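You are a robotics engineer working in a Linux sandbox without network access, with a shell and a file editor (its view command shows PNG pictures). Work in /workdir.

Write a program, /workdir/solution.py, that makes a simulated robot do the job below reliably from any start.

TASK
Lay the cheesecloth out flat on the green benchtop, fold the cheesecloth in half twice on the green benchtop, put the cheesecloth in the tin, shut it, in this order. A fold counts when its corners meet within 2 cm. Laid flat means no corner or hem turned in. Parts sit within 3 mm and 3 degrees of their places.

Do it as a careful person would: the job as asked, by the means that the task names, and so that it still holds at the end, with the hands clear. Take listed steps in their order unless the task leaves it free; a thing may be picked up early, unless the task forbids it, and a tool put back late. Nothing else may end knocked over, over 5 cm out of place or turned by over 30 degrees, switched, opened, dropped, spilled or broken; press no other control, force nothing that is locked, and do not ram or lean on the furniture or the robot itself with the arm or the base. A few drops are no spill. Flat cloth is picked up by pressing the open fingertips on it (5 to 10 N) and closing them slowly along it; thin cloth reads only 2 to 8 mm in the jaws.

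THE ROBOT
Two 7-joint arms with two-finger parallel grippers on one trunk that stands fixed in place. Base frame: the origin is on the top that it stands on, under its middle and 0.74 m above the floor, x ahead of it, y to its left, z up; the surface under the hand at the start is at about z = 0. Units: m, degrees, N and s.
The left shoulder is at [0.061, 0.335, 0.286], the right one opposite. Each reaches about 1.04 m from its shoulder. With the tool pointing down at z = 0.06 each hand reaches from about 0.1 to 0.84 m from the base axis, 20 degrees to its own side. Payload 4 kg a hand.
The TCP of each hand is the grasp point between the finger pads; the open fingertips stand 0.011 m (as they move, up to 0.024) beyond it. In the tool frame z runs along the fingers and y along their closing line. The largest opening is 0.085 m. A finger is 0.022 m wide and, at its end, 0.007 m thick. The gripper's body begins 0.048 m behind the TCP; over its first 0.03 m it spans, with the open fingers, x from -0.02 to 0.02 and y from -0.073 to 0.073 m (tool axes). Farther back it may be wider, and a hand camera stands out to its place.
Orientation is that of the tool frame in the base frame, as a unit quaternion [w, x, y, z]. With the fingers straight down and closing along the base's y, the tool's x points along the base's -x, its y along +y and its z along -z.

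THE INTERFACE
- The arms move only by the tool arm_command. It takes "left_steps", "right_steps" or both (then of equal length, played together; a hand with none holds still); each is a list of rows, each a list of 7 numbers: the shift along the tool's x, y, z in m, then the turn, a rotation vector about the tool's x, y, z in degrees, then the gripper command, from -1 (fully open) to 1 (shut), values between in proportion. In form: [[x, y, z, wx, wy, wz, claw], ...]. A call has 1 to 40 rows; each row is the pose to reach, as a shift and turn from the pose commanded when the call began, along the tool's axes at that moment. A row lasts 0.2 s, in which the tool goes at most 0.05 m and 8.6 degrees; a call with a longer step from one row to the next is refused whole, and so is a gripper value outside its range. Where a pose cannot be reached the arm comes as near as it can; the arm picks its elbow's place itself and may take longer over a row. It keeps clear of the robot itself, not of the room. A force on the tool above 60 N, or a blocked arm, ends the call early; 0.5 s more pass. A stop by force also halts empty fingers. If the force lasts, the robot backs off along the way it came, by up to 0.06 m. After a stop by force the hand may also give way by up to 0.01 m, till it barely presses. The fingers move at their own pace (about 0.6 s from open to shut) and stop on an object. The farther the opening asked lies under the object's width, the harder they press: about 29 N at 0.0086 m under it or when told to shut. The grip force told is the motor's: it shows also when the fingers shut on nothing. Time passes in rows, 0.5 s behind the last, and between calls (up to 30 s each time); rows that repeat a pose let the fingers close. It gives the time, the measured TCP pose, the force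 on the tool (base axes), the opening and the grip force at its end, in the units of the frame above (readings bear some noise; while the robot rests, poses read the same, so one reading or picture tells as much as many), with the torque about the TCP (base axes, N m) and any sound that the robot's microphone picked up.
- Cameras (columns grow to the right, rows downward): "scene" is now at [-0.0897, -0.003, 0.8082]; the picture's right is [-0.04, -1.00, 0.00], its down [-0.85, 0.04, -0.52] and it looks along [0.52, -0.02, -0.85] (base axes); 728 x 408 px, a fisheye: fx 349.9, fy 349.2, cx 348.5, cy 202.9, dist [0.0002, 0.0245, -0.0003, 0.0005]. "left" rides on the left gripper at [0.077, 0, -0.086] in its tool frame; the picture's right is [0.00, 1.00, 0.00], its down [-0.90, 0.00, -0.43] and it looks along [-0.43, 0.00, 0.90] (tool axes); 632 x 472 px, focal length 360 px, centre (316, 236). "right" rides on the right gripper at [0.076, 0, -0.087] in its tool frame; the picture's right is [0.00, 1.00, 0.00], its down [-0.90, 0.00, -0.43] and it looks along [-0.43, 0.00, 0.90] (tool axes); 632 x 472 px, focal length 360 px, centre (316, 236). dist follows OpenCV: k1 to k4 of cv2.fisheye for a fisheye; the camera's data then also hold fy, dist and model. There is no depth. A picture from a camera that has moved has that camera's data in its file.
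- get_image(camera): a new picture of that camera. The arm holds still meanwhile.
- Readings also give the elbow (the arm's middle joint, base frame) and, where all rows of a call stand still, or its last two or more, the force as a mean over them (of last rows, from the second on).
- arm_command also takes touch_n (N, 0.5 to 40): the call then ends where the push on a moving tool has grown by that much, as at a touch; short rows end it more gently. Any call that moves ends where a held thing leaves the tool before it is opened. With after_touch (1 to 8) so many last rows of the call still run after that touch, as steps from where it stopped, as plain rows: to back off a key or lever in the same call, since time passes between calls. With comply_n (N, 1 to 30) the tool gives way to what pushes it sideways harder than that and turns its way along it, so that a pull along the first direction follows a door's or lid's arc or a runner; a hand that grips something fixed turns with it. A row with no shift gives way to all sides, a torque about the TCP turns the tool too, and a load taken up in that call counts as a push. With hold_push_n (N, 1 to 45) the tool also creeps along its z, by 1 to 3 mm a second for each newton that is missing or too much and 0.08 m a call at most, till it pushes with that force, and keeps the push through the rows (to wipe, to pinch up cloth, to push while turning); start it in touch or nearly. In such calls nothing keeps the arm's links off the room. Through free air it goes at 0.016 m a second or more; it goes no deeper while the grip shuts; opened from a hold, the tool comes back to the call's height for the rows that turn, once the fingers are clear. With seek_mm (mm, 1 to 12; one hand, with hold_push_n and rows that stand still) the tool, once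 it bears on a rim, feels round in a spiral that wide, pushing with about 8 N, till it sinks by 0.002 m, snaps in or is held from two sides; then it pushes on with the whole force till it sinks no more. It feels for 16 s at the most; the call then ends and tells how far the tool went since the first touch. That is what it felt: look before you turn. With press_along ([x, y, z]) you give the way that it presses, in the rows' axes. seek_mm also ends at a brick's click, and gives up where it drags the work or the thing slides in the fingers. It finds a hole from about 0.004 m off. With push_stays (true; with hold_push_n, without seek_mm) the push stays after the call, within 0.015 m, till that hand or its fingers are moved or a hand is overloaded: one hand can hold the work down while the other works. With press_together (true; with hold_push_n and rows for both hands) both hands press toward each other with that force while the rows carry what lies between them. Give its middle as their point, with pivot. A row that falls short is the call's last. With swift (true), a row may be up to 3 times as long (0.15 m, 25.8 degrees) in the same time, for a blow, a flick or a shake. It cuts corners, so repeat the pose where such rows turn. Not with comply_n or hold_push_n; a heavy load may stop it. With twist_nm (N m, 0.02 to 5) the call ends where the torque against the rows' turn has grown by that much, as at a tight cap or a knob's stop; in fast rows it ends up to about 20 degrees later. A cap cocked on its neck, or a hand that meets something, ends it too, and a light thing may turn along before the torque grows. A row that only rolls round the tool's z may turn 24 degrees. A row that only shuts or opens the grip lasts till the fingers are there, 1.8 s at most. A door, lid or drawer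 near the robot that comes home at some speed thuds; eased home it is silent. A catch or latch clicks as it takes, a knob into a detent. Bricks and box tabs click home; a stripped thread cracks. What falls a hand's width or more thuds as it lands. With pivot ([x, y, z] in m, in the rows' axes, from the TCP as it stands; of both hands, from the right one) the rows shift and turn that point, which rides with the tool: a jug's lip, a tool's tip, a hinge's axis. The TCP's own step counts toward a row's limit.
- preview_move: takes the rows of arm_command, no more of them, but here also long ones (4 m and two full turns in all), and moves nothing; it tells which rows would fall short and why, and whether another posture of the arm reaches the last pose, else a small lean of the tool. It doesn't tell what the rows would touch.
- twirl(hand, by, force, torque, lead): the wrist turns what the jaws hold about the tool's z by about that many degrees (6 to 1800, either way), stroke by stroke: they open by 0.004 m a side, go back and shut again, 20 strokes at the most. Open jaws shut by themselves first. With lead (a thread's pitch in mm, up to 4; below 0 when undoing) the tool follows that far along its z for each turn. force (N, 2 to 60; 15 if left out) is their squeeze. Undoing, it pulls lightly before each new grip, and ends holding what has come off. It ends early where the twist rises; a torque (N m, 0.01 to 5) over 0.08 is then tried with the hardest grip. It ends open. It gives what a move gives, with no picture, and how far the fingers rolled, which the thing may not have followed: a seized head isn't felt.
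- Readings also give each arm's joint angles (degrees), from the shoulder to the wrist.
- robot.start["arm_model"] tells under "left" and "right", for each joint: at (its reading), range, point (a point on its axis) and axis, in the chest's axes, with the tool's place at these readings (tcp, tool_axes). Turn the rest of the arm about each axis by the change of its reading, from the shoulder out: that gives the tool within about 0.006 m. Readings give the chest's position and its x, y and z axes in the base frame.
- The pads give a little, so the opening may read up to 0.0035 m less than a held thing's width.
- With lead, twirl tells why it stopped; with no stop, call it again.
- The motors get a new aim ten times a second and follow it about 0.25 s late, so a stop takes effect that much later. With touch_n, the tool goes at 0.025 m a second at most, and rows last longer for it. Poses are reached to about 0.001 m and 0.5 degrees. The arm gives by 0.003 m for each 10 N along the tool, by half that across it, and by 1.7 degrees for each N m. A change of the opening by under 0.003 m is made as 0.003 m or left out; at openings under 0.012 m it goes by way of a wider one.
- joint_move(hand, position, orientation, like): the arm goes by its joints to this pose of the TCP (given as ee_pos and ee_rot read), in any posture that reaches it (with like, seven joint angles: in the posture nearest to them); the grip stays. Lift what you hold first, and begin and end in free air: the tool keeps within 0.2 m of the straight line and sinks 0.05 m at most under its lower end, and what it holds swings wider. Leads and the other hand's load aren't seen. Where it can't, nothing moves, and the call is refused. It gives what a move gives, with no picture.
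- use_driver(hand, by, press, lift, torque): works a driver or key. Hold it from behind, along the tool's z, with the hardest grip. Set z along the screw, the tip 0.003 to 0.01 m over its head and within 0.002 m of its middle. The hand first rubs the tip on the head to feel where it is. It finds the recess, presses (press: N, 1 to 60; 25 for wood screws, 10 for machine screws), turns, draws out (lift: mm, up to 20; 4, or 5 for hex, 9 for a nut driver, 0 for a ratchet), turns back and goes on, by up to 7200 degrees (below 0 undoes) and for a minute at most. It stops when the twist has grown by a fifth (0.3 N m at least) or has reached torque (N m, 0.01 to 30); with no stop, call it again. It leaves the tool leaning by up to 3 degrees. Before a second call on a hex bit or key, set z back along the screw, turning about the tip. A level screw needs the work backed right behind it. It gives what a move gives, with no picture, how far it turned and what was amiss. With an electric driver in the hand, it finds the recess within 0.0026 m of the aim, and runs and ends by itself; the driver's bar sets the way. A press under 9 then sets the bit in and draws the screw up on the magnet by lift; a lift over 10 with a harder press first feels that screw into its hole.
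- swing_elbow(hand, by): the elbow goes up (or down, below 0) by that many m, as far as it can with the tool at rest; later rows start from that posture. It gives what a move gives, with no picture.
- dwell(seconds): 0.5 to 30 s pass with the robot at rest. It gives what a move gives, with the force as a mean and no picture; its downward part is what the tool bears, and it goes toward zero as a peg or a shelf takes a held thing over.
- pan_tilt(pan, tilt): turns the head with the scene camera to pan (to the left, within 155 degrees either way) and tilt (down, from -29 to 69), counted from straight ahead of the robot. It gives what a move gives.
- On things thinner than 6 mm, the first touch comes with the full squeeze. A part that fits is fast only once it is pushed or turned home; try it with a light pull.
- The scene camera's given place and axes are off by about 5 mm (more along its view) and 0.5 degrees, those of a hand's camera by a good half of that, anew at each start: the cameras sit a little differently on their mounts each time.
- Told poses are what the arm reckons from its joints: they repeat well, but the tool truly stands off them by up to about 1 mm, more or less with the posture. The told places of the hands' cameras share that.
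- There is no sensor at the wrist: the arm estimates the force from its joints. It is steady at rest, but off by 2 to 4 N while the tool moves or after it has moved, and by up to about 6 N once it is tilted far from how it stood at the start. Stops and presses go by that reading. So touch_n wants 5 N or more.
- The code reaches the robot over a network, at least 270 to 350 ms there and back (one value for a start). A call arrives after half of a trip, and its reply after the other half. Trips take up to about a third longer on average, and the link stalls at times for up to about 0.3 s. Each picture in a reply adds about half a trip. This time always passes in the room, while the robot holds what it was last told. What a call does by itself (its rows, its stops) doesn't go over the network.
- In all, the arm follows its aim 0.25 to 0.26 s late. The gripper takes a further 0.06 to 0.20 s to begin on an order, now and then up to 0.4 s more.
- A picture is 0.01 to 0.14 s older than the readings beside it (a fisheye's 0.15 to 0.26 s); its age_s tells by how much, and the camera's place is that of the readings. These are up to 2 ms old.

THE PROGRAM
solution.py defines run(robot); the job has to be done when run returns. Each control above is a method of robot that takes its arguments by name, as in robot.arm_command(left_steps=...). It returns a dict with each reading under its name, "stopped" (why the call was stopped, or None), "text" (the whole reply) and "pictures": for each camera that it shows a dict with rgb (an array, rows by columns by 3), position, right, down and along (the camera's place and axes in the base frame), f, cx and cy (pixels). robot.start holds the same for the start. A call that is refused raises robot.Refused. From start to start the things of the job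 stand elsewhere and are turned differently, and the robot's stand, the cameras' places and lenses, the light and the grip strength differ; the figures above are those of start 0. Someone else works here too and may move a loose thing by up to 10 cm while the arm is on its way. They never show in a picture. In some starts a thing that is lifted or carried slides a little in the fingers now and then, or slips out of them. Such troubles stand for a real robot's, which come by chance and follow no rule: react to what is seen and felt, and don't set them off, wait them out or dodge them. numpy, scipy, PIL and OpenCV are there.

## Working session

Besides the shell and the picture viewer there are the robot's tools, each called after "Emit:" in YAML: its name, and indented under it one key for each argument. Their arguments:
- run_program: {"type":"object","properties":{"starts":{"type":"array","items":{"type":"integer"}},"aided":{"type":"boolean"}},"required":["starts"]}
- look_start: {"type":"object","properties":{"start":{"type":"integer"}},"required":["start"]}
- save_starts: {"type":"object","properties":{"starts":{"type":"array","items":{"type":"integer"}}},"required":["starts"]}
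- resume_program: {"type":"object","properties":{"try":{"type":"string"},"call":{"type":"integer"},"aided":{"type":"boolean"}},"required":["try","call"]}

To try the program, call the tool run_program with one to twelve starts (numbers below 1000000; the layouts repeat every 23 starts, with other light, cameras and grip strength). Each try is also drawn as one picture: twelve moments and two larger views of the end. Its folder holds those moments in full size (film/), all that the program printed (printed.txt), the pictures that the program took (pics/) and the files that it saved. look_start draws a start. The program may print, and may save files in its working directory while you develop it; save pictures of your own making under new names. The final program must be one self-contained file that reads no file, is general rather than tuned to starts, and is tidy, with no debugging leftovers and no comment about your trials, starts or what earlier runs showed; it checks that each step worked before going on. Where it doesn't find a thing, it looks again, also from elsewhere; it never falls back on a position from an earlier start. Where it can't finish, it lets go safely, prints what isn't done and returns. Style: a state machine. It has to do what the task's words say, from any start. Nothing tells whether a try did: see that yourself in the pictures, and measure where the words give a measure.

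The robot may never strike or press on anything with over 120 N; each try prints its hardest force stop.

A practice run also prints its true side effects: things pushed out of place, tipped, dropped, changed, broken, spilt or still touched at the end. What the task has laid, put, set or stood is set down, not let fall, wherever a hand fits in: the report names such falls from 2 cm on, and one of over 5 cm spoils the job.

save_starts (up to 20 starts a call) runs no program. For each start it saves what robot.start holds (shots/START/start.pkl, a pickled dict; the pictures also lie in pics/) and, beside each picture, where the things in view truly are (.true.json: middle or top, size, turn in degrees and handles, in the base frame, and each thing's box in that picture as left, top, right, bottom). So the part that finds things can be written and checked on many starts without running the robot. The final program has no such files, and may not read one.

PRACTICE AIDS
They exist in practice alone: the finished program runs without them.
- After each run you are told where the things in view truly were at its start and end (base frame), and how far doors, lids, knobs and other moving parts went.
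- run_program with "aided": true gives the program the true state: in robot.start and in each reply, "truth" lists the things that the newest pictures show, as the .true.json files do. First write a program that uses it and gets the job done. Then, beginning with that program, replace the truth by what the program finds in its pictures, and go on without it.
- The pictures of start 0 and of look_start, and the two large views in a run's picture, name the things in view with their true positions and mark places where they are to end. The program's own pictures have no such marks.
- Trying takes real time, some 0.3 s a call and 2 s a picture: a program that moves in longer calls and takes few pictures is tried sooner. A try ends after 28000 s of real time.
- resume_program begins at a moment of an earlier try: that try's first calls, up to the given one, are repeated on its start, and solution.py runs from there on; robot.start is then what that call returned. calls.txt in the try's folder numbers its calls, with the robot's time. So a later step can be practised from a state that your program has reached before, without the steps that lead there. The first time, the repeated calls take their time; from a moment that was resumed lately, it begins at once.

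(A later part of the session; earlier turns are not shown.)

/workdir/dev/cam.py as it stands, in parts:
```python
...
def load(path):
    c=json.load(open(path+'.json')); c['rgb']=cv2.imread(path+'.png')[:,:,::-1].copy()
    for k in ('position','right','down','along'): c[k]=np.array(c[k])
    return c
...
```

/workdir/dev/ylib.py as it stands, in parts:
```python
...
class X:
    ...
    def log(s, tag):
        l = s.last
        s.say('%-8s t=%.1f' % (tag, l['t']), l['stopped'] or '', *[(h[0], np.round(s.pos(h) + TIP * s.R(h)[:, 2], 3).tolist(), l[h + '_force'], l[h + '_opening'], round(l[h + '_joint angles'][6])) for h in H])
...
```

View /tmp/m.png

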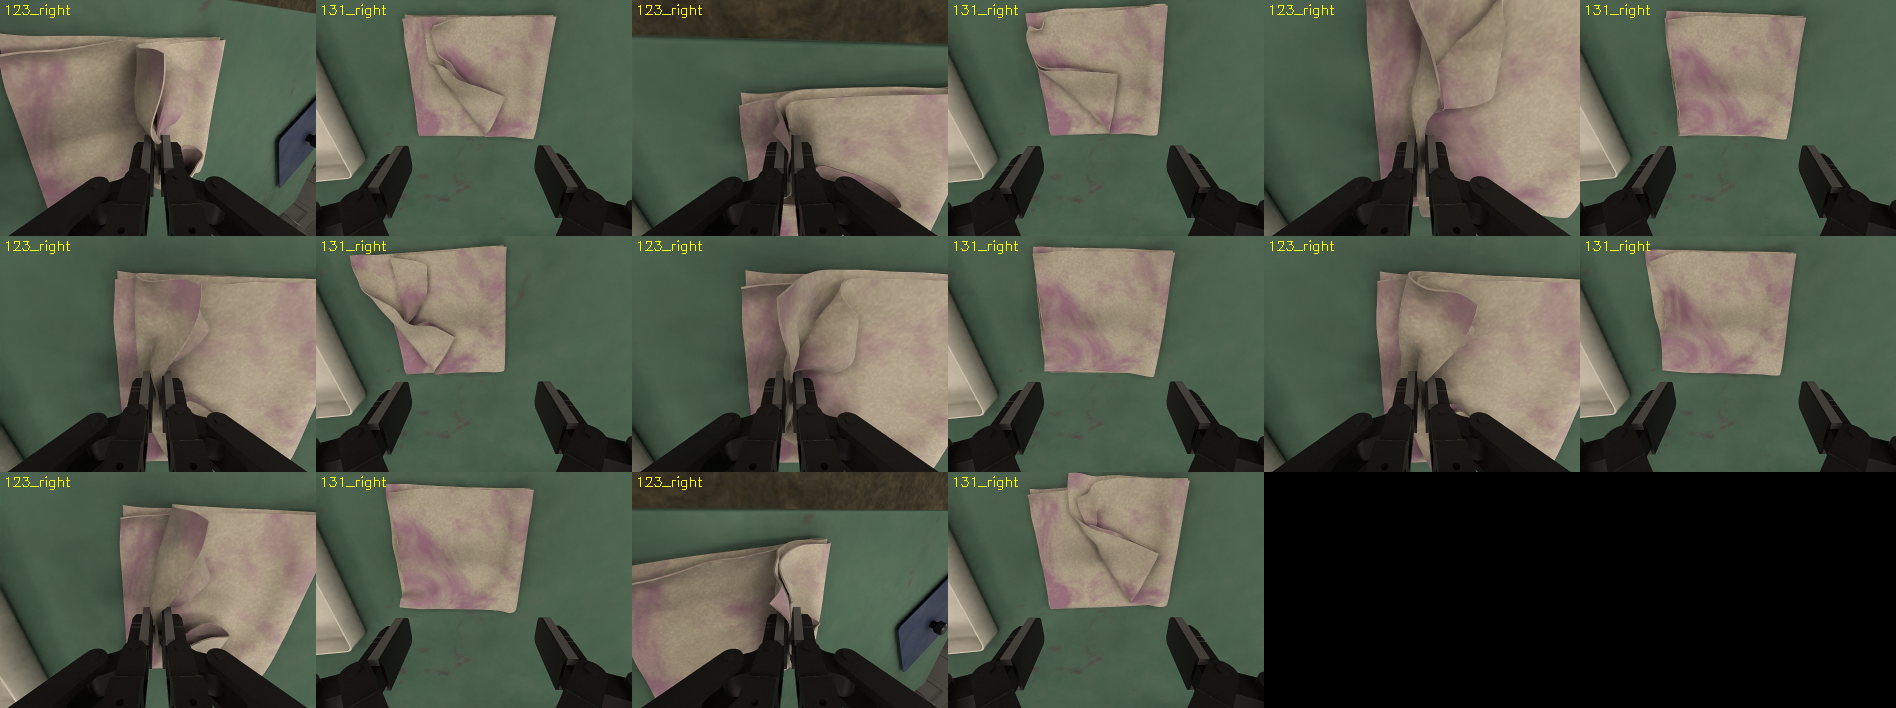

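```bash
cd /workdir; python - <<'EOF'
import pickle, numpy as np, json, cv2
s=pickle.load(open('shots/0/start.pkl','rb'))
print(s.keys()); m=s['arm_model']['right']
print(m if not isinstance(m,dict) else {k:v for k,v in m.items()})
print(s['pictures']['left'].keys(), cv2.__version__)
for i in range(23):
    t={a['name']:a for a in json.load(open(f'shots/{i}/pics/000_scene.true.json'))['things']}
    b=t['green benchtop']; print(i,b['top'][:2],b['yaw'],'tin',t['tin']['centre'][:2],t['tin']['yaw']%90,'lid',t['blue tin lid']['centre'][:2],t['blue tin lid']['yaw']%90,'cl',t['cheesecloth']['centre'][:2])
EOF
```

```text
dict_keys(['stopped', 'text', 't', 'left_ee_pos', 'left_ee_rot', 'left_force', 'left_ft_torque', 'left_opening', 'left_grasp_force', 'left_joint angles', 'left_elbow', 'right_ee_pos', 'right_ee_rot', 'right_force', 'right_ft_torque', 'right_opening', 'right_grasp_force', 'right_joint angles', 'right_elbow', 'chest position', 'chest axes', 'head pan, tilt', 'pictures', 'arm_model'])
{'at': [33.96, 15.87, -10.84, 83.16, 2.98, 81.26, 135.18], 'range': [[-175.0, 175.0], [-126.0, 126.0], [-175.0, 175.0], [2.0, 145.0], [-175.0, 175.0], [-117.0, 117.0], [-175.0, 175.0]], 'point': [[0.06, -0.33, -0.1283], [0.063, -0.3345, 0.0], [0.1143, -0.3076, 0.2024], [0.1575, -0.2709, 0.4051], [0.2991, -0.1211, 0.3737], [0.3732, -0.0471, 0.3576], [0.3731, -0.047, 0.1902]], 'axis': [[0.0, 0.0, 1.0], [-0.5587, 0.8294, 0.0], [-0.2268, -0.1528, -0.9619], [-0.6987, 0.7135, 0.0514], [-0.7007, -0.6971, 0.1521], [-0.7053, 0.7089, 0.0], [0.0001, 0.0001, 1.0]], 'slides': [False, False, False, False, False, False, False], 'tcp': [0.3731, -0.047, 0.0481], 'tool_axes': [[-1.0, -0.0006, 0.0001], [-0.0006, 1.0, -0.0001], [-0.0001, -0.0001, -1.0]]}
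dict_keys(['position', 'right', 'down', 'along', 'f', 'cx', 'cy', 'age_s', 'rgb']) 4.12.0
0 [0.28, -0.05] -90.0 tin [0.351, 0.32] 64.0 lid [0.354, -0.369] 65.0 cl [0.363, -0.005]
1 [0.28, -0.05] -90.0 tin [0.3, 0.342] 15.0 lid [0.43, -0.336] 11.0 cl [0.416, -0.023]
2 [0.18, 0.25] -90.0 tin [0.262, 0.541] 82.0 lid [0.224, -0.03] 5.0 cl [0.336, 0.224]
3 [0.304, 0.191] -135.0 tin [0.625, 0.396] 14.0 lid [0.193, -0.098] 50.0 cl [0.419, 0.119]
4 [0.28, -0.05] -90.0 tin [0.433, 0.358] 89.0 lid [0.324, -0.34] 22.0 cl [0.474, -0.049]
5 [0.23, 0.0] -90.0 tin [0.345, 0.309] 10.0 lid [0.323, -0.327] 78.0 cl [0.413, 0.042]
6 [0.28, -0.05] -90.0 tin [0.417, 0.288] 81.0 lid [0.353, -0.403] 60.0 cl [0.412, -0.067]
7 [0.18, -0.05] -90.0 tin [0.307, 0.31] 86.0 lid [0.326, -0.388] 49.0 cl [0.356, -0.048]
8 [0.304, 0.191] -135.0 tin [0.646, 0.325] 68.0 lid [0.222, -0.107] 41.0 cl [0.412, 0.101]
9 [0.28, -0.05] -90.0 tin [0.42, 0.331] 64.0 lid [0.35, -0.44] 39.0 cl [0.466, -0.089]
10 [0.304, 0.191] -135.0 tin [0.648, 0.409] 9.0 lid [0.201, -0.156] 48.0 cl [0.435, 0.119]
11 [0.28, -0.05] -90.0 tin [0.39, 0.426] 6.0 lid [0.314, -0.289] 5.0 cl [0.429, 0.009]
12 [0.28, -0.05] -90.0 tin [0.293, 0.372] 26.0 lid [0.354, -0.362] 74.0 cl [0.428, -0.002]
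13 [0.27, 0.1] 90.0 tin [0.346, -0.271] 81.0 lid [0.263, 0.35] 82.0 cl [0.127, 0.128]
14 [0.28, -0.05] -90.0 tin [0.33, 0.34] 73.0 lid [0.358, -0.46] 61.0 cl [0.439, -0.047]
15 [0.28, -0.05] -90.0 tin [0.387, 0.358] 64.0 lid [0.4, -0.353] 26.0 cl [0.369, 0.006]
16 [0.28, -0.05] -90.0 tin [0.439, 0.36] 76.0 lid [0.453, -0.452] 18.0 cl [0.419, -0.075]
17 [0.28, -0.05] -90.0 tin [0.368, 0.315] 74.0 lid [0.429, -0.434] 63.0 cl [0.475, 0.004]
18 [0.28, -0.05] -90.0 tin [0.367, 0.335] 6.0 lid [0.354, -0.337] 31.0 cl [0.457, -0.108]
19 [0.28, -0.05] -90.0 tin [0.471, 0.386] 7.0 lid [0.35, -0.439] 31.0 cl [0.406, -0.018]
20 [0.28, -0.05] -90.0 tin [0.365, 0.315] 4.0 lid [0.378, -0.471] 28.0 cl [0.378, -0.06]
21 [0.28, -0.05] -90.0 tin [0.373, 0.347] 40.0 lid [0.362, -0.361] 34.0 cl [0.369, -0.016]
22 [0.28, -0.05] -90.0 tin [0.399, 0.313] 4.0 lid [0.333, -0.323] 62.0 cl [0.471, -0.02]
```

```bash
cd /workdir; python - <<'EOF'
import numpy as np, cv2, glob
fs=['runs/023_start157/pics/130_right.png','runs/024_start2/pics/006_left.png','shots/0/pics/000_right.png','shots/18/pics/000_scene.png']
rows=[]
for f in fs:
    im=cv2.resize(cv2.imread(f),(632,472)).astype(np.float32)+3; im=cv2.GaussianBlur(im,(0,0),0.8)
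    B,G,R=[im[...,k] for k in range(3)]
    a=np.log(G/R); b=np.log(G/B)
    g=(a>np.percentile(a,75)-0.05); a0,b0,r0=np.median(a[g]),np.median(b[g]),np.median(R[g]); print(f,a0,b0,r0)
    v=lambda x,s:cv2.applyColorMap(np.clip(128+128*x/s,0,255).astype(np.uint8),cv2.COLORMAP_TURBO)
    rows.append(np.hstack([im.clip(0,255).astype(np.uint8),v(a-a0,0.6),v(b-b0,0.6),v(np.log(R/r0),1.2)]))
cv2.imwrite('/tmp/m.png',cv2.resize(np.vstack(rows),None,fx=0.7,fy=0.7,interpolation=cv2.INTER_AREA))
EOF
```

```text
runs/023_start157/pics/130_right.png 0.23646545 0.20953488 86.028114
runs/024_start2/pics/006_left.png 0.2516936 0.21879187 98.042114
shots/0/pics/000_right.png 0.2566868 0.22060615 90.84889
shots/18/pics/000_scene.png 0.30199224 0.15538381 107.94448
```

View /tmp/m.png

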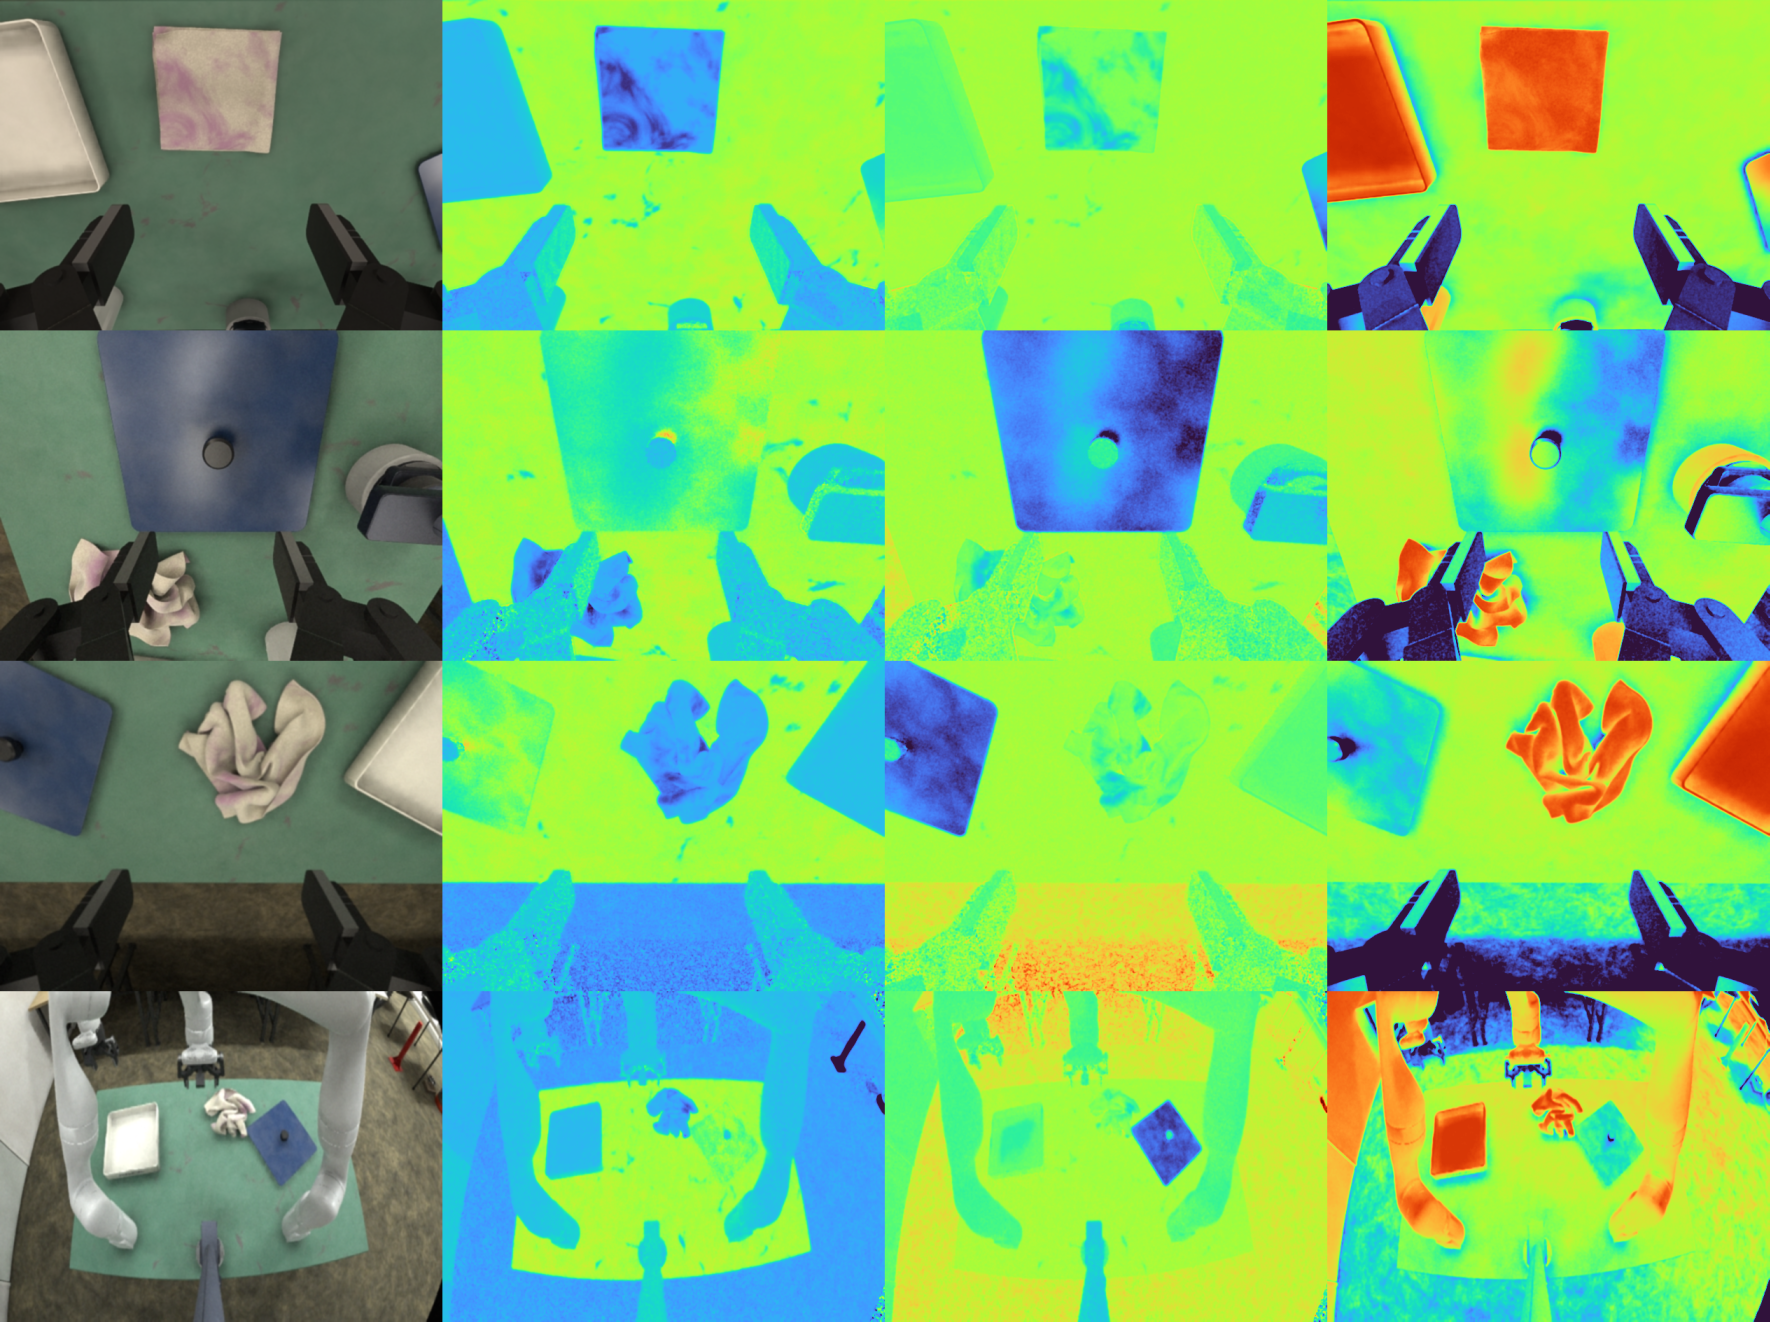

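```bash
mkdir -p /workdir/src; cd /workdir/src; cat > 1_base.py <<'EOF'
"""Lay the cheesecloth flat, fold it in half twice, put it in the tin and shut the tin.

The job is a state machine (class Job). Every state looks, acts, looks again and names the
next state from what it saw. Lengths are in metres and angles in degrees, in the base frame.
"""
import itertools
import math
import re
from dataclasses import dataclass, replace

import cv2
import numpy as np
from scipy.optimize import least_squares
from scipy.spatial.transform import Rotation

# The things
CLOTH = 0.35
TIN, TIN_RIM, TIN_FLOOR = 0.244, 0.045, 0.004
LID, LID_PLATE, LID_PLUG = 0.248, 0.011, 0.008
KNOB = 0.036

# The robot
HANDS = ("left", "right")
SIDE = {"left": 1.0, "right": -1.0}
SHOULDER = {hand: np.array([0.06, 0.33 * SIDE[hand], 0.286]) for hand in HANDS}
UPPER_ARM, FOREARM, HAND_LENGTH = 0.421, 0.314, 0.333
FINGERTIP = 0.024
WIDE = 0.085
CAMERA_MOUNT = np.array([0.077, 0.0, -0.086])
CAMERA_LEAN = 12.5
FINGER_ROW = 0.595
# Balls that cover a hand (tool axes, from the fingertips) and the fixed posts: x, y, z, radius
HAND_BALLS = np.array([[0, 0.04, -0.08, 0.03], [0, -0.04, -0.08, 0.03], [0, 0, -0.14, 0.045],
                       [0.08, 0, -0.115, 0.03], [0, 0, -0.23, 0.05], [0, 0, -0.33, 0.055]])
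POST_BALLS = np.array([[-0.11 * z, 0, z, 0.06] for z in np.arange(0, 0.7, 0.04)]
                      + [[*SHOULDER[hand][:2], z, 0.055] for hand in HANDS for z in np.arange(0, 0.33, 0.04)])


class Setback(Exception):
    """A step did not go as planned; the job looks again and carries on."""


class Stuck(Exception):
    """The job cannot be finished."""


# ---------------------------------------------------------------- plane geometry

def length(v):
    return float(np.linalg.norm(v))


def unit(v):
    return np.asarray(v, float) / (length(v) + 1e-12)


def heading(v):
    return math.degrees(math.atan2(v[1], v[0]))


def direction(angle):
    return np.array([math.cos(math.radians(angle)), math.sin(math.radians(angle))])


def leftward(v):
    return np.array([-v[1], v[0]])


def wrap(angle, period=360.0):
    return (angle + period / 2) % period - period / 2


def ramp(value, good, bad):
    """0 at or beyond the good value, 1 at the bad one, and more past it."""
    return max(0.0, (value - good) / (bad - good))


def square(centre, yaw, size):
    return np.array([centre + direction(yaw + 45 + 90 * k) * size / math.sqrt(2) for k in range(4)])


def sides(polygon):
    return zip(polygon, np.roll(polygon, -1, axis=0))


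def depth_inside(polygon, points):
    """How far the points lie inside a convex anticlockwise polygon; below 0 outside it."""
    return np.min([(np.asarray(points) - a) @ leftward(unit(b - a)) for a, b in sides(polygon)], axis=0)


def clearance(first, second):
    """The gap between two convex anticlockwise polygons; below 0 where they overlap."""
    return max(-((other - a) @ leftward(unit(b - a))).max()
               for one, other in ((first, second), (second, first)) for a, b in sides(one))


def anticlockwise(polygon):
    polygon = np.asarray(polygon, float)
    return polygon if cv2.contourArea(polygon.astype(np.float32), True) > 0 else polygon[::-1]


def bounding_rectangle(points):
    return anticlockwise(cv2.boxPoints(cv2.minAreaRect((np.asarray(points) * 1000).astype(np.float32))) / 1000)


@dataclass
class Box:
    """The tin or the lid: a square, with the height and the slope of its top."""
    centre: np.ndarray
    yaw: float
    size: float
    z: float
    slope: tuple = (0.0, 0.0)

    def outline(self, margin=0.0):
        return square(self.centre, self.yaw, self.size + 2 * margin)

    def tilt(self):
        return math.degrees(math.atan(length(self.slope)))


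# ---------------------------------------------------------------- poses and reach

@dataclass
class Pose:
    """Where the shut fingertips are, how the hand is turned, and how wide it is open.

    The fingers close across yaw and the camera looks toward it. The wrist leans toward
    the lean vector, by its length in degrees.
    """
    xy: np.ndarray
    z: float
    yaw: float
    gap: float
    lean: tuple = (0.0, 0.0)

    def but(self, **changes):
        return replace(self, **changes)

    def shifted(self, by, **changes):
        return replace(self, xy=self.xy + by, **changes)

    def axes(self):
        cos, sin = direction(self.yaw)
        tip_over = cv2.Rodrigues(np.radians([-self.lean[1], self.lean[0], 0.0]))[0]
        return tip_over @ np.array([[-cos, -sin, 0], [-sin, cos, 0], [0, 0, -1]])

    def tip(self):
        return np.array([*self.xy, self.z])

    def tcp(self):
        return self.tip() - FINGERTIP * self.axes()[:, 2]

    def wrist(self):
        return self.tip() - HAND_LENGTH * self.axes()[:, 2]

    def balls(self):
        return np.column_stack([self.tip() + HAND_BALLS[:, :3] @ self.axes().T, HAND_BALLS[:, 3]])


def between(start, end, share, pivot=None):
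    """The pose at that share of the way: on a line, or on an arc round the pivot."""
    def mix(a, b):
        return np.asarray(a, float) * (1 - share) + np.asarray(b, float) * share
    xy = mix(start.xy, end.xy)
    if pivot is not None:
        a, b = start.xy - pivot, end.xy - pivot
        xy = pivot + mix(length(a), length(b)) * direction(mix(heading(a), heading(b)))
    return Pose(xy, float(mix(start.z, end.z)), float(mix(start.yaw, end.yaw)), end.gap, mix(start.lean, end.lean))


def easiest_yaw(hand, xy):
    """The yaw that puts the last joint in the middle of its range."""
    return heading(xy - SHOULDER[hand][:2]) - 180


def yaw_choices(hand, xy, yaw, period):
    """All yaws within the last joint's range that equal this one up to the period."""
    middle = easiest_yaw(hand, xy)
    first = middle - 170 + (yaw - middle + 170) % period
    return list(np.arange(first, middle + 170, period))


def elbow_of(hand, wrist):
    """Where the elbow is when it stands as high as it can."""
    reach = wrist - SHOULDER[hand]
    span, radius = length(reach), length(reach[:2])
    cos = (UPPER_ARM ** 2 + span ** 2 - FOREARM ** 2) / (2 * UPPER_ARM * span)
    pitch = math.atan2(reach[2], radius) + math.acos(max(-1.0, min(1.0, cos)))
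    return SHOULDER[hand] + UPPER_ARM * np.array([*(unit(reach[:2]) * math.cos(pitch)), math.sin(pitch)])


def limb_balls(*joints):
    return np.array([[*point, 0.05] for a, b in zip(joints, joints[1:]) for point in np.linspace(a, b, 10)])


def ball_gap(first, second):
    apart = np.linalg.norm(first[:, None, :3] - second[None, :, :3], axis=2)
    return float((apart - first[:, None, 3] - second[None, :, 3]).min())


def strain(hand, pose):
    """How hard a pose is for the arm: 0 is easy, and over 1 is out of reach."""
    wrist = pose.wrist()
    reach = wrist - SHOULDER[hand]
    bend = math.degrees(math.acos(np.clip(unit(wrist - elbow_of(hand, wrist)) @ unit(pose.tip() - wrist), -1, 1)))
    roll = abs(pose.yaw - easiest_yaw(hand, wrist[:2]))
    return max(ramp(length(reach), 0.275, 0.25), ramp(length(reach), 0.68, 0.725), ramp(length(reach[:2]), 0.22, 0.12),
               ramp(bend, 104, 115), ramp(roll, 135, 166), ramp(ball_gap(pose.balls(), POST_BALLS), 0.055, 0.02))


def crowding(poses):
    """How near the two arms come to each other: 0 is well apart, and over 1 too near."""
    arms = [np.vstack([pose.balls(), limb_balls(elbow_of(hand, pose.wrist()), pose.wrist())])
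            for hand, pose in poses.items()]
    return ramp(ball_gap(*arms), 0.08, 0.035) if len(arms) == 2 else 0.0


def eased(hand, pose, level_fingers=True):
    """The pose, leaned as far as helps the arm, and its cost. Level fingers keep equal height."""
    best = strain(hand, pose), pose
    way = direction(pose.yaw) if level_fingers else unit(pose.xy - SHOULDER[hand][:2])
    for angle in (5, -5, 10, -10, 15, -15, 20, -20):
        if best[0] <= abs(angle) * 0.015:
            break
        leaned = pose.but(lean=np.add(pose.lean, way * angle))
        cost = strain(hand, leaned) + abs(angle) * 0.015
        if cost < best[0]:
            best = cost, leaned
    return best


def viewpoint(hand, target, height, yaw=0.0, period=30.0):
    """The easiest pose from which the hand's camera looks straight down on the target, and its cost."""
    options = []
    for choice, lower in itertools.product(yaw_choices(hand, target, yaw, period), (0.0, 0.05, 0.1)):
        pose = Pose(np.zeros(2), 0.0, choice, WIDE, direction(choice) * CAMERA_LEAN)
        camera = pose.tcp() + pose.axes() @ CAMERA_MOUNT
        pose = pose.but(xy=target - camera[:2], z=height - lower - camera[2])
        options.append((strain(hand, pose) + 6 * lower + abs(choice - easiest_yaw(hand, target)) / 1000, pose))
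    return min(options, key=lambda option: option[0])


def rest_pose(hand):
    xy = SHOULDER[hand][:2] + 0.36 * direction(65 * SIDE[hand])
    return Pose(xy, 0.25, easiest_yaw(hand, xy) - 40 * SIDE[hand], WIDE)


# ---------------------------------------------------------------- motion

@dataclass
class Leg:
    """One stretch of a move: where the hands go, how far a row takes them, and its fewest rows."""
    poses: dict
    step: float = 0.04
    rows: int = 1
    arc: bool = False


class Arms:
    """Moves the hands and keeps their newest readings."""

    def __init__(self, robot):
        self.robot = robot
        self.gap = {hand: WIDE for hand in HANDS}
        self.take(robot.start)

    def take(self, reading):
        self.reading = reading
        self.pose = {hand: self.measured(hand) for hand in HANDS}

    def frame(self, hand):
        w, x, y, z = self.reading[hand + "_ee_rot"]
        return np.array(self.reading[hand + "_ee_pos"]), Rotation.from_quat([x, y, z, w]).as_matrix()

    def measured(self, hand):
        tcp, axes = self.frame(hand)
        tip = tcp + FINGERTIP * axes[:, 2]
        lean = unit(-axes[:2, 2]) * math.degrees(math.acos(min(1.0, -axes[2, 2])))
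        upright = cv2.Rodrigues(np.radians([lean[1], -lean[0], 0.0]))[0] @ axes
        expected = easiest_yaw(hand, tip[:2]) - SIDE[hand] * self.reading[hand + "_joint angles"][6]
        yaw = expected + wrap(heading(-upright[:2, 0]) - expected)
        return Pose(tip[:2], tip[2], yaw, self.gap[hand], lean)

    def opening(self, hand):
        return self.reading[hand + "_opening"]

    def balls(self, hand):
        pose = self.pose[hand]
        return np.vstack([pose.balls(), limb_balls(SHOULDER[hand], self.reading[hand + "_elbow"], pose.wrist())])

    def all(self, hands=HANDS, **changes):
        return {hand: self.pose[hand].but(**changes) for hand in hands}

    def send(self, path, **options):
        """Play up to 40 rows of poses in one call; returns why it stopped, if it did."""
        steps = {}
        for hand in path[0]:
            tcp, axes = self.frame(hand)
            steps[hand + "_steps"] = [
                [*map(float, axes.T @ (row[hand].tcp() - tcp)),
                 *map(float, Rotation.from_matrix(axes.T @ row[hand].axes()).as_rotvec(degrees=True)),
                 1 - 2 * min(row[hand].gap, WIDE) / WIDE] for row in path]
        reading = self.robot.arm_command(**steps, **options)
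        last = re.search(r"row (\d+)", reading["stopped"] or "")
        done = min(int(last.group(1)), len(path)) if last else len(path)
        self.gap.update({hand: pose.gap for hand, pose in path[done - 1].items()})
        self.take(reading)
        return done, reading["stopped"]

    def rows(self, legs):
        """The legs cut into rows, each with the number of its leg."""
        now = {hand: self.pose[hand] for leg in legs for hand in leg.poses}
        path = []
        for number, leg in enumerate(legs):
            goal = {**now, **leg.poses}
            pivot = {hand: SHOULDER[hand][:2] if leg.arc else None for hand in now}
            count = leg.rows
            for hand in leg.poses:
                way = [between(now[hand], goal[hand], k / 6, pivot[hand]).tcp() for k in range(7)]
                turn = abs(goal[hand].yaw - now[hand].yaw) + length(np.subtract(goal[hand].lean, now[hand].lean))
                far = 6 * np.linalg.norm(np.diff(way, axis=0), axis=1).max()
                count = max(count, math.ceil(far / leg.step - 0.05), math.ceil(turn / 8))
            path += [(number, {hand: between(now[hand], goal[hand], k / count, pivot[hand]) for hand in now})
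                     for k in range(1, count + 1)]
            now = goal
        return path

    def move(self, *legs, touch=None, watch=False, within=0.02):
        """Follow the legs. Returns False where a touch, or with watch a lost load, ended it early."""
        legs = [leg if isinstance(leg, Leg) else Leg(leg) for leg in legs]
        goal = {hand: pose for leg in legs for hand, pose in leg.poses.items()}
        path, hitches = self.rows(legs), 0
        while path:
            done, stopped = self.send([row for _, row in path[:40]], **({"touch_n": touch} if touch else {}))
            lost = bool(stopped) and "left the tool" in stopped
            if stopped and (watch if lost else touch):
                return False
            hitches += bool(stopped)
            if hitches > 3 or (stopped and not lost):
                raise Setback("a move was stopped: " + stopped)
            number, row = path[done - 1]
            path = path[done:]
            if stopped or (path and any(length(row[hand].tip() - self.pose[hand].tip()) > 0.004 for hand in row)):
                hitches += not stopped
                legs = legs[path[0][0] if path else number:]
                path = self.rows(legs)
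        for hand, pose in goal.items():
            if length(pose.tip() - self.pose[hand].tip()) > within or abs(pose.yaw - self.pose[hand].yaw) > 10:
                raise Setback(f"the {hand} hand fell short of its pose")
        return True

    def travel(self, poses, height=0.13, **options):
        """Go up, across and down to these poses."""
        up = {hand: self.pose[hand].but(z=max(self.pose[hand].z, height)) for hand in poses}
        over = {hand: pose.but(z=max(pose.z, height)) for hand, pose in poses.items()}
        return self.move(up, Leg(over, step=0.045, arc=True), poses, **options)

    def lift(self, hands, by):
        """Straight up; this also takes the give of a press out of the arms."""
        self.move({hand: self.pose[hand].but(z=self.pose[hand].z + by) for hand in hands}, within=1.0)

    def raise_elbows(self):
        for hand in HANDS:
            if elbow_of(hand, self.pose[hand].wrist())[2] - self.reading[hand + "_elbow"][2] > 0.02:
                try:
                    self.take(self.robot.swing_elbow(hand=hand, by=0.3))
                except self.robot.Refused:
                    pass
EOF
cat > 2_see.py <<'EOF'


# ---------------------------------------------------------------- pictures

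def disc(radius):
    size = 2 * int(round(radius)) + 1
    return cv2.getStructuringElement(cv2.MORPH_ELLIPSE, (size, size))


def morph(mask, operation, radius):
    return cv2.morphologyEx(mask.astype(np.uint8), operation, disc(radius)).astype(bool)


def largest_contour(mask):
    contours = cv2.findContours(mask.astype(np.uint8), cv2.RETR_EXTERNAL, cv2.CHAIN_APPROX_NONE)[0]
    return max(contours, key=cv2.contourArea)[:, 0] if contours else None


class Colours:
    """What each pixel shows, from its log(G/R), log(G/B) and log(R) relative to the benchtop's."""

    def __init__(self, values, valid):
        self.values, self.valid = values, valid
        self.not_red, self.not_blue, self.light = np.moveaxis(values, -1, 0)
        self.green = valid & (self.not_red > -0.15) & (self.not_blue > -0.14)
        self.blue = valid & ~self.green & (self.not_blue - 0.6 * self.not_red < -0.11) & (self.not_red > -0.34)
        self.warm = valid & ~self.blue & (self.not_red < -0.17)
        self.pale = self.warm & (self.light > 0.25)


class Grid:
    """A square raster on a level plane."""

    def __init__(self, centre, reach, step):
        self.step, self.origin = step, np.asarray(centre) - reach
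        ticks = np.arange(0, 2 * reach, step)
        self.points = np.stack(np.meshgrid(ticks, ticks), axis=-1) + self.origin

    def world(self, cells):
        return self.origin + np.asarray(cells, float) * self.step

    def cells(self, points):
        return np.round((np.asarray(points) - self.origin) / self.step).astype(np.int32)

    def fill(self, polygon):
        mask = np.zeros(self.points.shape[:2], np.uint8)
        return cv2.fillPoly(mask, [self.cells(polygon)], 1).astype(bool)


class View:
    """One picture, with its camera's pose and the parts of the robot that may hide things."""

    def __init__(self, picture, bench_colour, robot_balls, on_hand):
        self.lens, self.robot_balls = picture, robot_balls
        self.told_position = np.array(picture["position"], float)
        self.told_axes = np.array([picture[name] for name in ("right", "down", "along")], float).T
        self.correct(np.zeros(6))
        red, green, blue = np.moveaxis(np.log(cv2.GaussianBlur(np.float32(picture["rgb"]), (0, 0), 0.7) + 3), -1, 0)
        values = np.stack([green - red, green - blue, red], axis=-1)
        valid = np.ones(red.shape, bool)
        if on_hand:
            valid[int(FINGER_ROW * len(valid)):] = False
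        self.bench_colour = self.find_bench_colour(values[valid][::5], bench_colour)
        self.colours = Colours(np.float32(values - self.bench_colour), valid)

    @staticmethod
    def find_bench_colour(samples, known):
        if known is None:
            lit = samples[samples[:, 2] > math.log(35)]
            greenness = lit[:, 0] + lit[:, 1]
            known = np.median(lit[greenness >= np.percentile(greenness, 90)], axis=0)
        alike = np.abs(samples[:, :2] - known[:2]).max(axis=1) < 0.07
        return np.median(samples[alike], axis=0) if alike.mean() > 0.05 else known

    def correct(self, error):
        """Allow for the way that the camera sits on its mount: a shift and a turn in its own axes."""
        self.position = self.told_position + self.told_axes @ error[:3]
        self.axes = self.told_axes @ Rotation.from_rotvec(error[3:]).as_matrix()

    def pixels(self, points, z):
        lens = self.lens
        x, y, depth = np.moveaxis((np.insert(points, 2, z, axis=-1) - self.position) @ self.axes, -1, 0)
        if lens.get("model") == "fisheye":
            radius = np.hypot(x, y) + 1e-9
            angle = np.arctan2(radius, depth)
            scale = angle * (1 + sum(k * angle ** (2 * n + 2) for n, k in enumerate(lens["dist"]))) / radius
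        else:
            scale = 1 / np.maximum(depth, 1e-3)
        return np.stack([lens["cx"] + lens["f"] * x * scale, lens["cy"] + lens.get("fy", lens["f"]) * y * scale], -1)

    def on_plane(self, pixels, z, slope=(0.0, 0.0), through=(0.0, 0.0)):
        """Where the rays of a hand camera's pixels meet a plane."""
        lens = self.lens
        rays = np.insert((pixels - [lens["cx"], lens["cy"]]) / lens["f"], 2, 1.0, axis=-1) @ self.axes.T
        normal = np.array([-slope[0], -slope[1], 1.0])
        reach = (np.array([*through, z]) - self.position) @ normal / (rays @ normal)
        return self.position[:2] + rays[..., :2] * reach[..., None]

    def shadow(self, point, z):
        """Where the line of sight through a point meets the level z, and how much it magnifies."""
        scale = (self.position[2] - z) / (self.position[2] - point[2])
        return self.position[:2] + (point[:2] - self.position[:2]) * scale, scale

    def cover(self, box, margin):
        """The part of the benchtop that a box hides."""
        base = box.outline(margin)
        top = [self.shadow(np.array([*corner, box.z]), 0.0)[0] for corner in base]
        return cv2.convexHull(np.vstack([base, top]).astype(np.float32))[:, 0]

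    def sample(self, points, z):
        where = self.pixels(points, z).astype(np.float32)
        valid = cv2.remap(self.colours.valid.astype(np.float32), where, None, cv2.INTER_LINEAR) > 0.99
        return Colours(cv2.remap(self.colours.values, where, None, cv2.INTER_LINEAR), valid)

    def from_above(self, grid, z):
        """The picture as seen from straight above, without what the robot hides."""
        seen = self.sample(grid.points, z)
        hidden = np.zeros(seen.valid.shape, np.uint8)
        for ball in self.robot_balls[self.robot_balls[:, 2] < self.position[2] - 0.12]:
            centre, scale = self.shadow(ball, z)
            radius = (1.15 * ball[3] + 0.005) * scale / grid.step
            cv2.circle(hidden, tuple(map(int, grid.cells(centre))), int(radius), 1, -1)
        return Colours(seen.values, seen.valid & (hidden == 0))


def mount_error(views, boxes):
    """How a hand camera sits on its mount, found by matching the benchtop between its pictures."""
    grid = Grid(np.mean([view.position[:2] for view in views], axis=0), 0.42, 0.0015)
    patch, play = 24, 9
    marks, usable = [], []
    for view in views:
        seen = view.from_above(grid, 0.0)
        bench = morph(morph(seen.green, cv2.MORPH_CLOSE, 7), cv2.MORPH_ERODE, 4) & seen.valid
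        for box in boxes:
            bench &= ~grid.fill(view.cover(box, 0.02))
        usable.append(cv2.erode(bench.astype(np.uint8), np.ones((2 * patch + 1,) * 2, np.uint8), borderValue=0))
        stains = cv2.GaussianBlur(np.ascontiguousarray(seen.not_red), (0, 0), 1.0)
        marks.append(stains - cv2.GaussianBlur(stains, (0, 0), 8))
    matches = []
    for i, j in itertools.combinations(range(len(views)), 2):
        pairs, edge = [], patch + play
        for row, column in itertools.product(range(edge, len(grid.points) - edge, 16), repeat=2):
            if usable[i][row, column] and usable[j][row, column]:
                fit = cv2.matchTemplate(marks[j][row - edge:row + edge + 1, column - edge:column + edge + 1],
                                        marks[i][row - patch:row + patch + 1, column - patch:column + patch + 1],
                                        cv2.TM_CCOEFF_NORMED)
                _, best, _, (x, y) = cv2.minMaxLoc(fit)
                if best > 0.7 and 0 < x < 2 * play and 0 < y < 2 * play:
                    fine = [(a - b) / (2 * (a + b - 2 * best) - 1e-9)
                            for a, b in ((fit[y, x - 1], fit[y, x + 1]), (fit[y - 1, x], fit[y + 1, x]))]
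                    pairs.append([[column, row], [column + x - play + fine[0], row + y - play + fine[1]]])
        if pairs:
            places = grid.world(pairs)
            matches.append((i, j, views[i].pixels(places[:, 0], 0.0), views[j].pixels(places[:, 1], 0.0)))
    usual = np.array([0.003] * 3 + [0.005] * 3)

    def misfit(scaled):
        for view in views:
            view.correct(scaled * usual)
        apart = [(views[i].on_plane(a, 0.0) - views[j].on_plane(b, 0.0)).ravel() / 0.001 for i, j, a, b in matches]
        return np.concatenate(apart + [scaled])

    return least_squares(misfit, np.zeros(6), loss="soft_l1").x * usual


# ---------------------------------------------------------------- finding the bench, the tin and the lid

def find_bench(view):
    grid = Grid((0.3, 0.0), 1.1, 0.004)
    green = morph(view.from_above(grid, 0.0).green, cv2.MORPH_OPEN, 4)
    _, labels, stats, _ = cv2.connectedComponentsWithStats(green.astype(np.uint8))
    large = np.flatnonzero(stats[:, cv2.CC_STAT_AREA] * grid.step ** 2 > 0.01)
    cells = np.argwhere(np.isin(labels, large) & green)[:, ::-1]
    return bounding_rectangle(grid.world(cells)) if len(cells) * grid.step ** 2 > 0.2 else None


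def refine_bench(bench, views):
    """Move each side of the benchtop's outline onto the edge that the hand camera sees."""
    lines, across = [], np.arange(-0.04, 0.04, 0.001)
    for a, b in sides(bench):
        out, shares, offsets = -leftward(unit(b - a)), [], []
        along = np.linspace(0.03, 0.97, 120)
        for view in views:
            seen = view.sample((a + np.outer(along, b - a))[:, None] + across[:, None] * out, 0.0)
            floor = ~seen.green & ~seen.blue & ~seen.pale
            clean = seen.valid.all(axis=1) & seen.green[:, :8].all(axis=1) & (floor[:, -8:].mean(axis=1) > 0.7)
            shares += list(along[clean])
            offsets += list(across[0] + 0.001 * seen.green[clean].sum(axis=1))
        start = slope = 0.0
        if len(offsets) >= 15:
            start, slope = least_squares(lambda p: np.append(p[0] + p[1] * np.array(shares) - offsets, p[1] * 0.1),
                                         [np.median(offsets), 0.0], loss="cauchy", f_scale=0.002).x
        lines.append((a + start * out, b + (start + slope) * out))
    return np.array([crossing(lines[k - 1], lines[k]) for k in range(4)])


def crossing(first, second):
    (a, b), (c, d) = first, second
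    return a + (b - a) * np.linalg.solve(np.column_stack([b - a, c - d]), c - a)[0]


def search_box(view, is_lid, near, reach, z):
    """The best place for the lid or the tin within reach of a point, or None where nothing fits."""
    size = LID if is_lid else TIN
    grid = Grid(near, reach + 0.22, 0.004)
    seen = view.from_above(grid, z)
    own = seen.blue if is_lid else seen.pale
    inside = np.float32(own) - seen.green - (seen.pale if is_lid else seen.blue)
    outside = np.float32(seen.green) - own
    stamp, best = Grid((0.0, 0.0), 0.202, 0.004), (0.0, None)
    allowed = np.linalg.norm(grid.points - near, axis=-1) < reach
    for yaw in np.arange(0, 90, 5.0):
        body = np.float32(stamp.fill(square(np.zeros(2), yaw, size)))
        ring = stamp.fill(square(np.zeros(2), yaw, size + 0.04)) - body
        score = cv2.filter2D(inside, -1, body / body.sum()) + 0.6 * cv2.filter2D(outside, -1, ring / ring.sum())
        _, top, _, cell = cv2.minMaxLoc(score * allowed)
        if top > best[0]:
            best = top, Box(grid.world(cell), yaw, size, z)
    return best[1] if best[0] > 0.5 else None


def fit_box(view, guess, is_lid):
    """Fit the rim of the tin, or the lid's plate with its height and slope, to a close picture."""
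    colours = view.colours
    own = morph(colours.blue if is_lid else colours.valid & ~colours.green & ~colours.blue, cv2.MORPH_OPEN, 2)
    other = morph(colours.valid & ~own if is_lid else colours.green, cv2.MORPH_OPEN, 2)
    border = (own & morph(other, cv2.MORPH_DILATE, 1)) | (other & morph(own, cv2.MORPH_DILATE, 1))
    pixels = np.argwhere(border)[:, ::-1].astype(float)

    def box_of(p):
        return replace(guess, centre=p[:2], yaw=math.degrees(p[2]), z=p[3], slope=p[4:6])

    def local(p, chosen):
        box = box_of(p)
        places = view.on_plane(chosen, box.z, box.slope, box.centre) - box.centre
        ahead = direction(box.yaw)
        return np.column_stack([places @ way * math.hypot(1, way @ box.slope) for way in (ahead, leftward(ahead))])

    def misfit(p, chosen):
        freedom = np.array([0.02, 0.02, 0.02]) if is_lid else np.array([20.0, 20.0, 20.0])
        return np.append(np.abs(local(p, chosen)).max(axis=1) - guess.size / 2, (p[3:] - [guess.z, 0, 0]) * freedom)

    p = np.array([*guess.centre, math.radians(guess.yaw), guess.z, 0.0, 0.0])
    for band in (0.03, 0.012, 0.004, 0.003):
        place = np.abs(local(p, pixels))
        chosen = pixels[(np.abs(place.max(axis=1) - guess.size / 2) < band) & (place.min(axis=1) < 0.105)]
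        if len(chosen) < 150:
            return None
        p = least_squares(misfit, p, args=(chosen,), loss="soft_l1", f_scale=band / 5, x_scale="jac").x
    place = local(p, chosen)
    on_each_axis = [np.sum(np.abs(place[:, k]) > np.abs(place[:, 1 - k])) for k in (0, 1)]
    return box_of(p) if min(on_each_axis) > 60 else None


# ---------------------------------------------------------------- finding the cloth

@dataclass
class Tip:
    """A point of the cloth's outline that may be a corner."""
    xy: np.ndarray
    inward: float
    opening: float
    arc: float
    merit: float


class Cloth:
    """The cloth's silhouette in one picture."""

    def __init__(self, grid, seen, contour):
        self.grid, self.seen = grid, seen
        points = anticlockwise(grid.world(contour))
        self.mask = grid.fill(points)
        self.area = cv2.contourArea(points.astype(np.float32))
        self.centre = grid.points[self.mask].mean(axis=0)
        self.whole = not (morph(self.mask, cv2.MORPH_DILATE, 3) & ~seen.valid).any()
        run = np.append(0, np.cumsum([length(b - a) for a, b in sides(points)]))
        even = np.arange(0, run[-1], 0.002)
        points = np.column_stack([np.interp(even, run[:-1], points[:, k], period=run[-1]) for k in (0, 1)])
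        self.outline = (np.roll(points, 1, axis=0) + points + np.roll(points, -1, axis=0)) / 3
        self.girth = 0.002 * len(self.outline)

    def angles(self, span):
        """At each point of the outline, the heading of the stretch ahead and the inner angle."""
        ahead, behind = (np.roll(self.outline, shift, axis=0) - self.outline for shift in (-span, span))
        forward = np.degrees(np.arctan2(ahead[:, 1], ahead[:, 0]))
        return forward, (np.degrees(np.arctan2(behind[:, 1], behind[:, 0])) - forward) % 360

    def tips(self):
        """The points where the outline juts out; sharp right angles have the most merit."""
        (_, fine), (forward, middle), (_, coarse) = (self.angles(span) for span in (4, 12, 24))
        blend, found = (fine + middle) / 2, []
        for k in np.flatnonzero(middle < 150):
            if blend[k] <= blend.take(range(k - 8, k + 9), mode="wrap").min():
                merit = 1 - ramp(fine[k], 110, 175) - abs(middle[k] - 92) / 120 - abs(coarse[k] - 90) / 150
                found.append(Tip(self.outline[k], forward[k] + middle[k] / 2, middle[k], 0.002 * k, merit))
        return sorted(found, key=lambda tip: -tip.merit)

    def corners(self):
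        """The corners of the four-sided figure that fits the outline, from the hems next to them."""
        corners = bounding_rectangle(self.outline)
        for band in (0.03, 0.012):
            hems = []
            for a, b in sides(corners):
                ahead = unit(b - a)
                along, across = (self.outline - a) @ ahead, (self.outline - a) @ leftward(ahead)
                near = (np.abs(across) < band) & (along > 0.012) & (along < length(b - a) - 0.012)
                hems.append([self.line(near & (np.abs(along - end) < 0.1), (a, b)) for end in (0, length(b - a))])
            corners = np.array([crossing(hems[k - 1][1], hems[k][0]) for k in range(4)])
        return corners

    def line(self, chosen, otherwise):
        if chosen.sum() < 15:
            return otherwise
        fit = cv2.fitLine(np.float32(self.outline[chosen] * 1000), cv2.DIST_HUBER, 0, 0.01, 0.01)[:, 0]
        return fit[2:] / 1000, fit[2:] / 1000 + fit[:2]

    def blunting(self, corners):
        """How much of each corner is missing."""
        return np.array([np.linalg.norm(self.outline - corner, axis=1).min() for corner in corners])

    def waviness(self, corners):
        """How far the outline strays from the four-sided figure."""
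        return float(np.abs(depth_inside(corners, self.outline)).max())

    def creases(self, margin):
        """Where the cloth shades itself, more than the margin inside its outline."""
        light = cv2.GaussianBlur(np.ascontiguousarray(self.seen.light), (0, 0), 1.2)
        shade = cv2.morphologyEx(light, cv2.MORPH_BLACKHAT, disc(10))
        return self.grid.points[(shade > 0.13) & morph(self.mask, cv2.MORPH_ERODE, margin / self.grid.step)]


def find_cloth(view, grid, bench, boxes, z=0.002):
    """The largest pale thing on the benchtop that is none of the boxes."""
    seen = view.from_above(grid, z)
    cell = 0.001 / grid.step
    free = morph(grid.fill(bench), cv2.MORPH_DILATE, 4 * cell) | (seen.light > 0.4)
    free &= depth_inside(bench, grid.points) > -0.12
    for box in boxes:
        free &= ~grid.fill(view.cover(box, 0.005))
    core = morph(seen.pale & free, cv2.MORPH_OPEN, 2)
    near_core = morph(core, cv2.MORPH_CLOSE, 10 * cell) | morph(core, cv2.MORPH_DILATE, 2 * cell)
    contour = largest_contour(near_core & seen.warm & free & (grid.fill(bench) | seen.pale))
    if contour is None or cv2.contourArea(contour) * grid.step ** 2 < 0.003:
        return None
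    return Cloth(grid, seen, contour)
EOF
cat > /workdir/dev/t1.py <<'EOF'
import sys, pickle, json, time
exec(open('/workdir/src/1_base.py').read()+open('/workdir/src/2_see.py').read())
class R: pass
for i in list(range(26))+[46]:
    r=R(); r.start=pickle.load(open(f'/workdir/shots/{i}/start.pkl','rb')); A=Arms(r); t0=time.time()
    t={a['name']:a for a in json.load(open(f'/workdir/shots/{i}/pics/000_scene.true.json'))['things']}
    v=View(r.start['pictures']['scene'],None,np.vstack([POST_BALLS,A.balls('left'),A.balls('right')]),False)
    b=find_bench(v); tin=search_box(v,False,b.mean(0),0.65,0.025); lid=search_box(v,True,b.mean(0),0.65,LID_PLATE)
    c=find_cloth(v,Grid(b.mean(0),0.7,0.002),b,[replace(tin,z=TIN_RIM,size=0.27),lid],0.01)
    e=lambda x,n:(np.round((x.centre-t[n]['centre'][:2])*1000).astype(int).tolist(), int(wrap(getattr(x,'yaw',0)-t[n].get('yaw',0),90)))
    print(i,np.round(b.mean(0)-t['green benchtop']['top'][:2],3),[round(length(q-p),2) for p,q in sides(b)][:2],e(tin,'tin'),e(lid,'blue tin lid'),e(c,'cheesecloth')[0],round(time.time()-t0,1))
EOF
python /workdir/dev/t1.py
```

```text
Traceback (most recent call last):
  File "/workdir/dev/t1.py", line 11, in <module>
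    print(i,np.round(b.mean(0)-t['green benchtop']['top'][:2],3),[round(length(q-p),2) for p,q in sides(b)][:2],e(tin,'tin'),e(lid,'blue tin lid'),e(c,'cheesecloth')[0],round(time.time()-t0,1))
                                                                                                                                                   ~^^^^^^^^^^^^^^^^^
  File "/workdir/dev/t1.py", line 10, in <lambda>
    e=lambda x,n:(np.round((x.centre-t[n]['centre'][:2])*1000).astype(int).tolist(), int(wrap(getattr(x,'yaw',0)-t[n].get('yaw',0),90)))
                            ^^^^^^^^
AttributeError: 'NoneType' object has no attribute 'centre'
```

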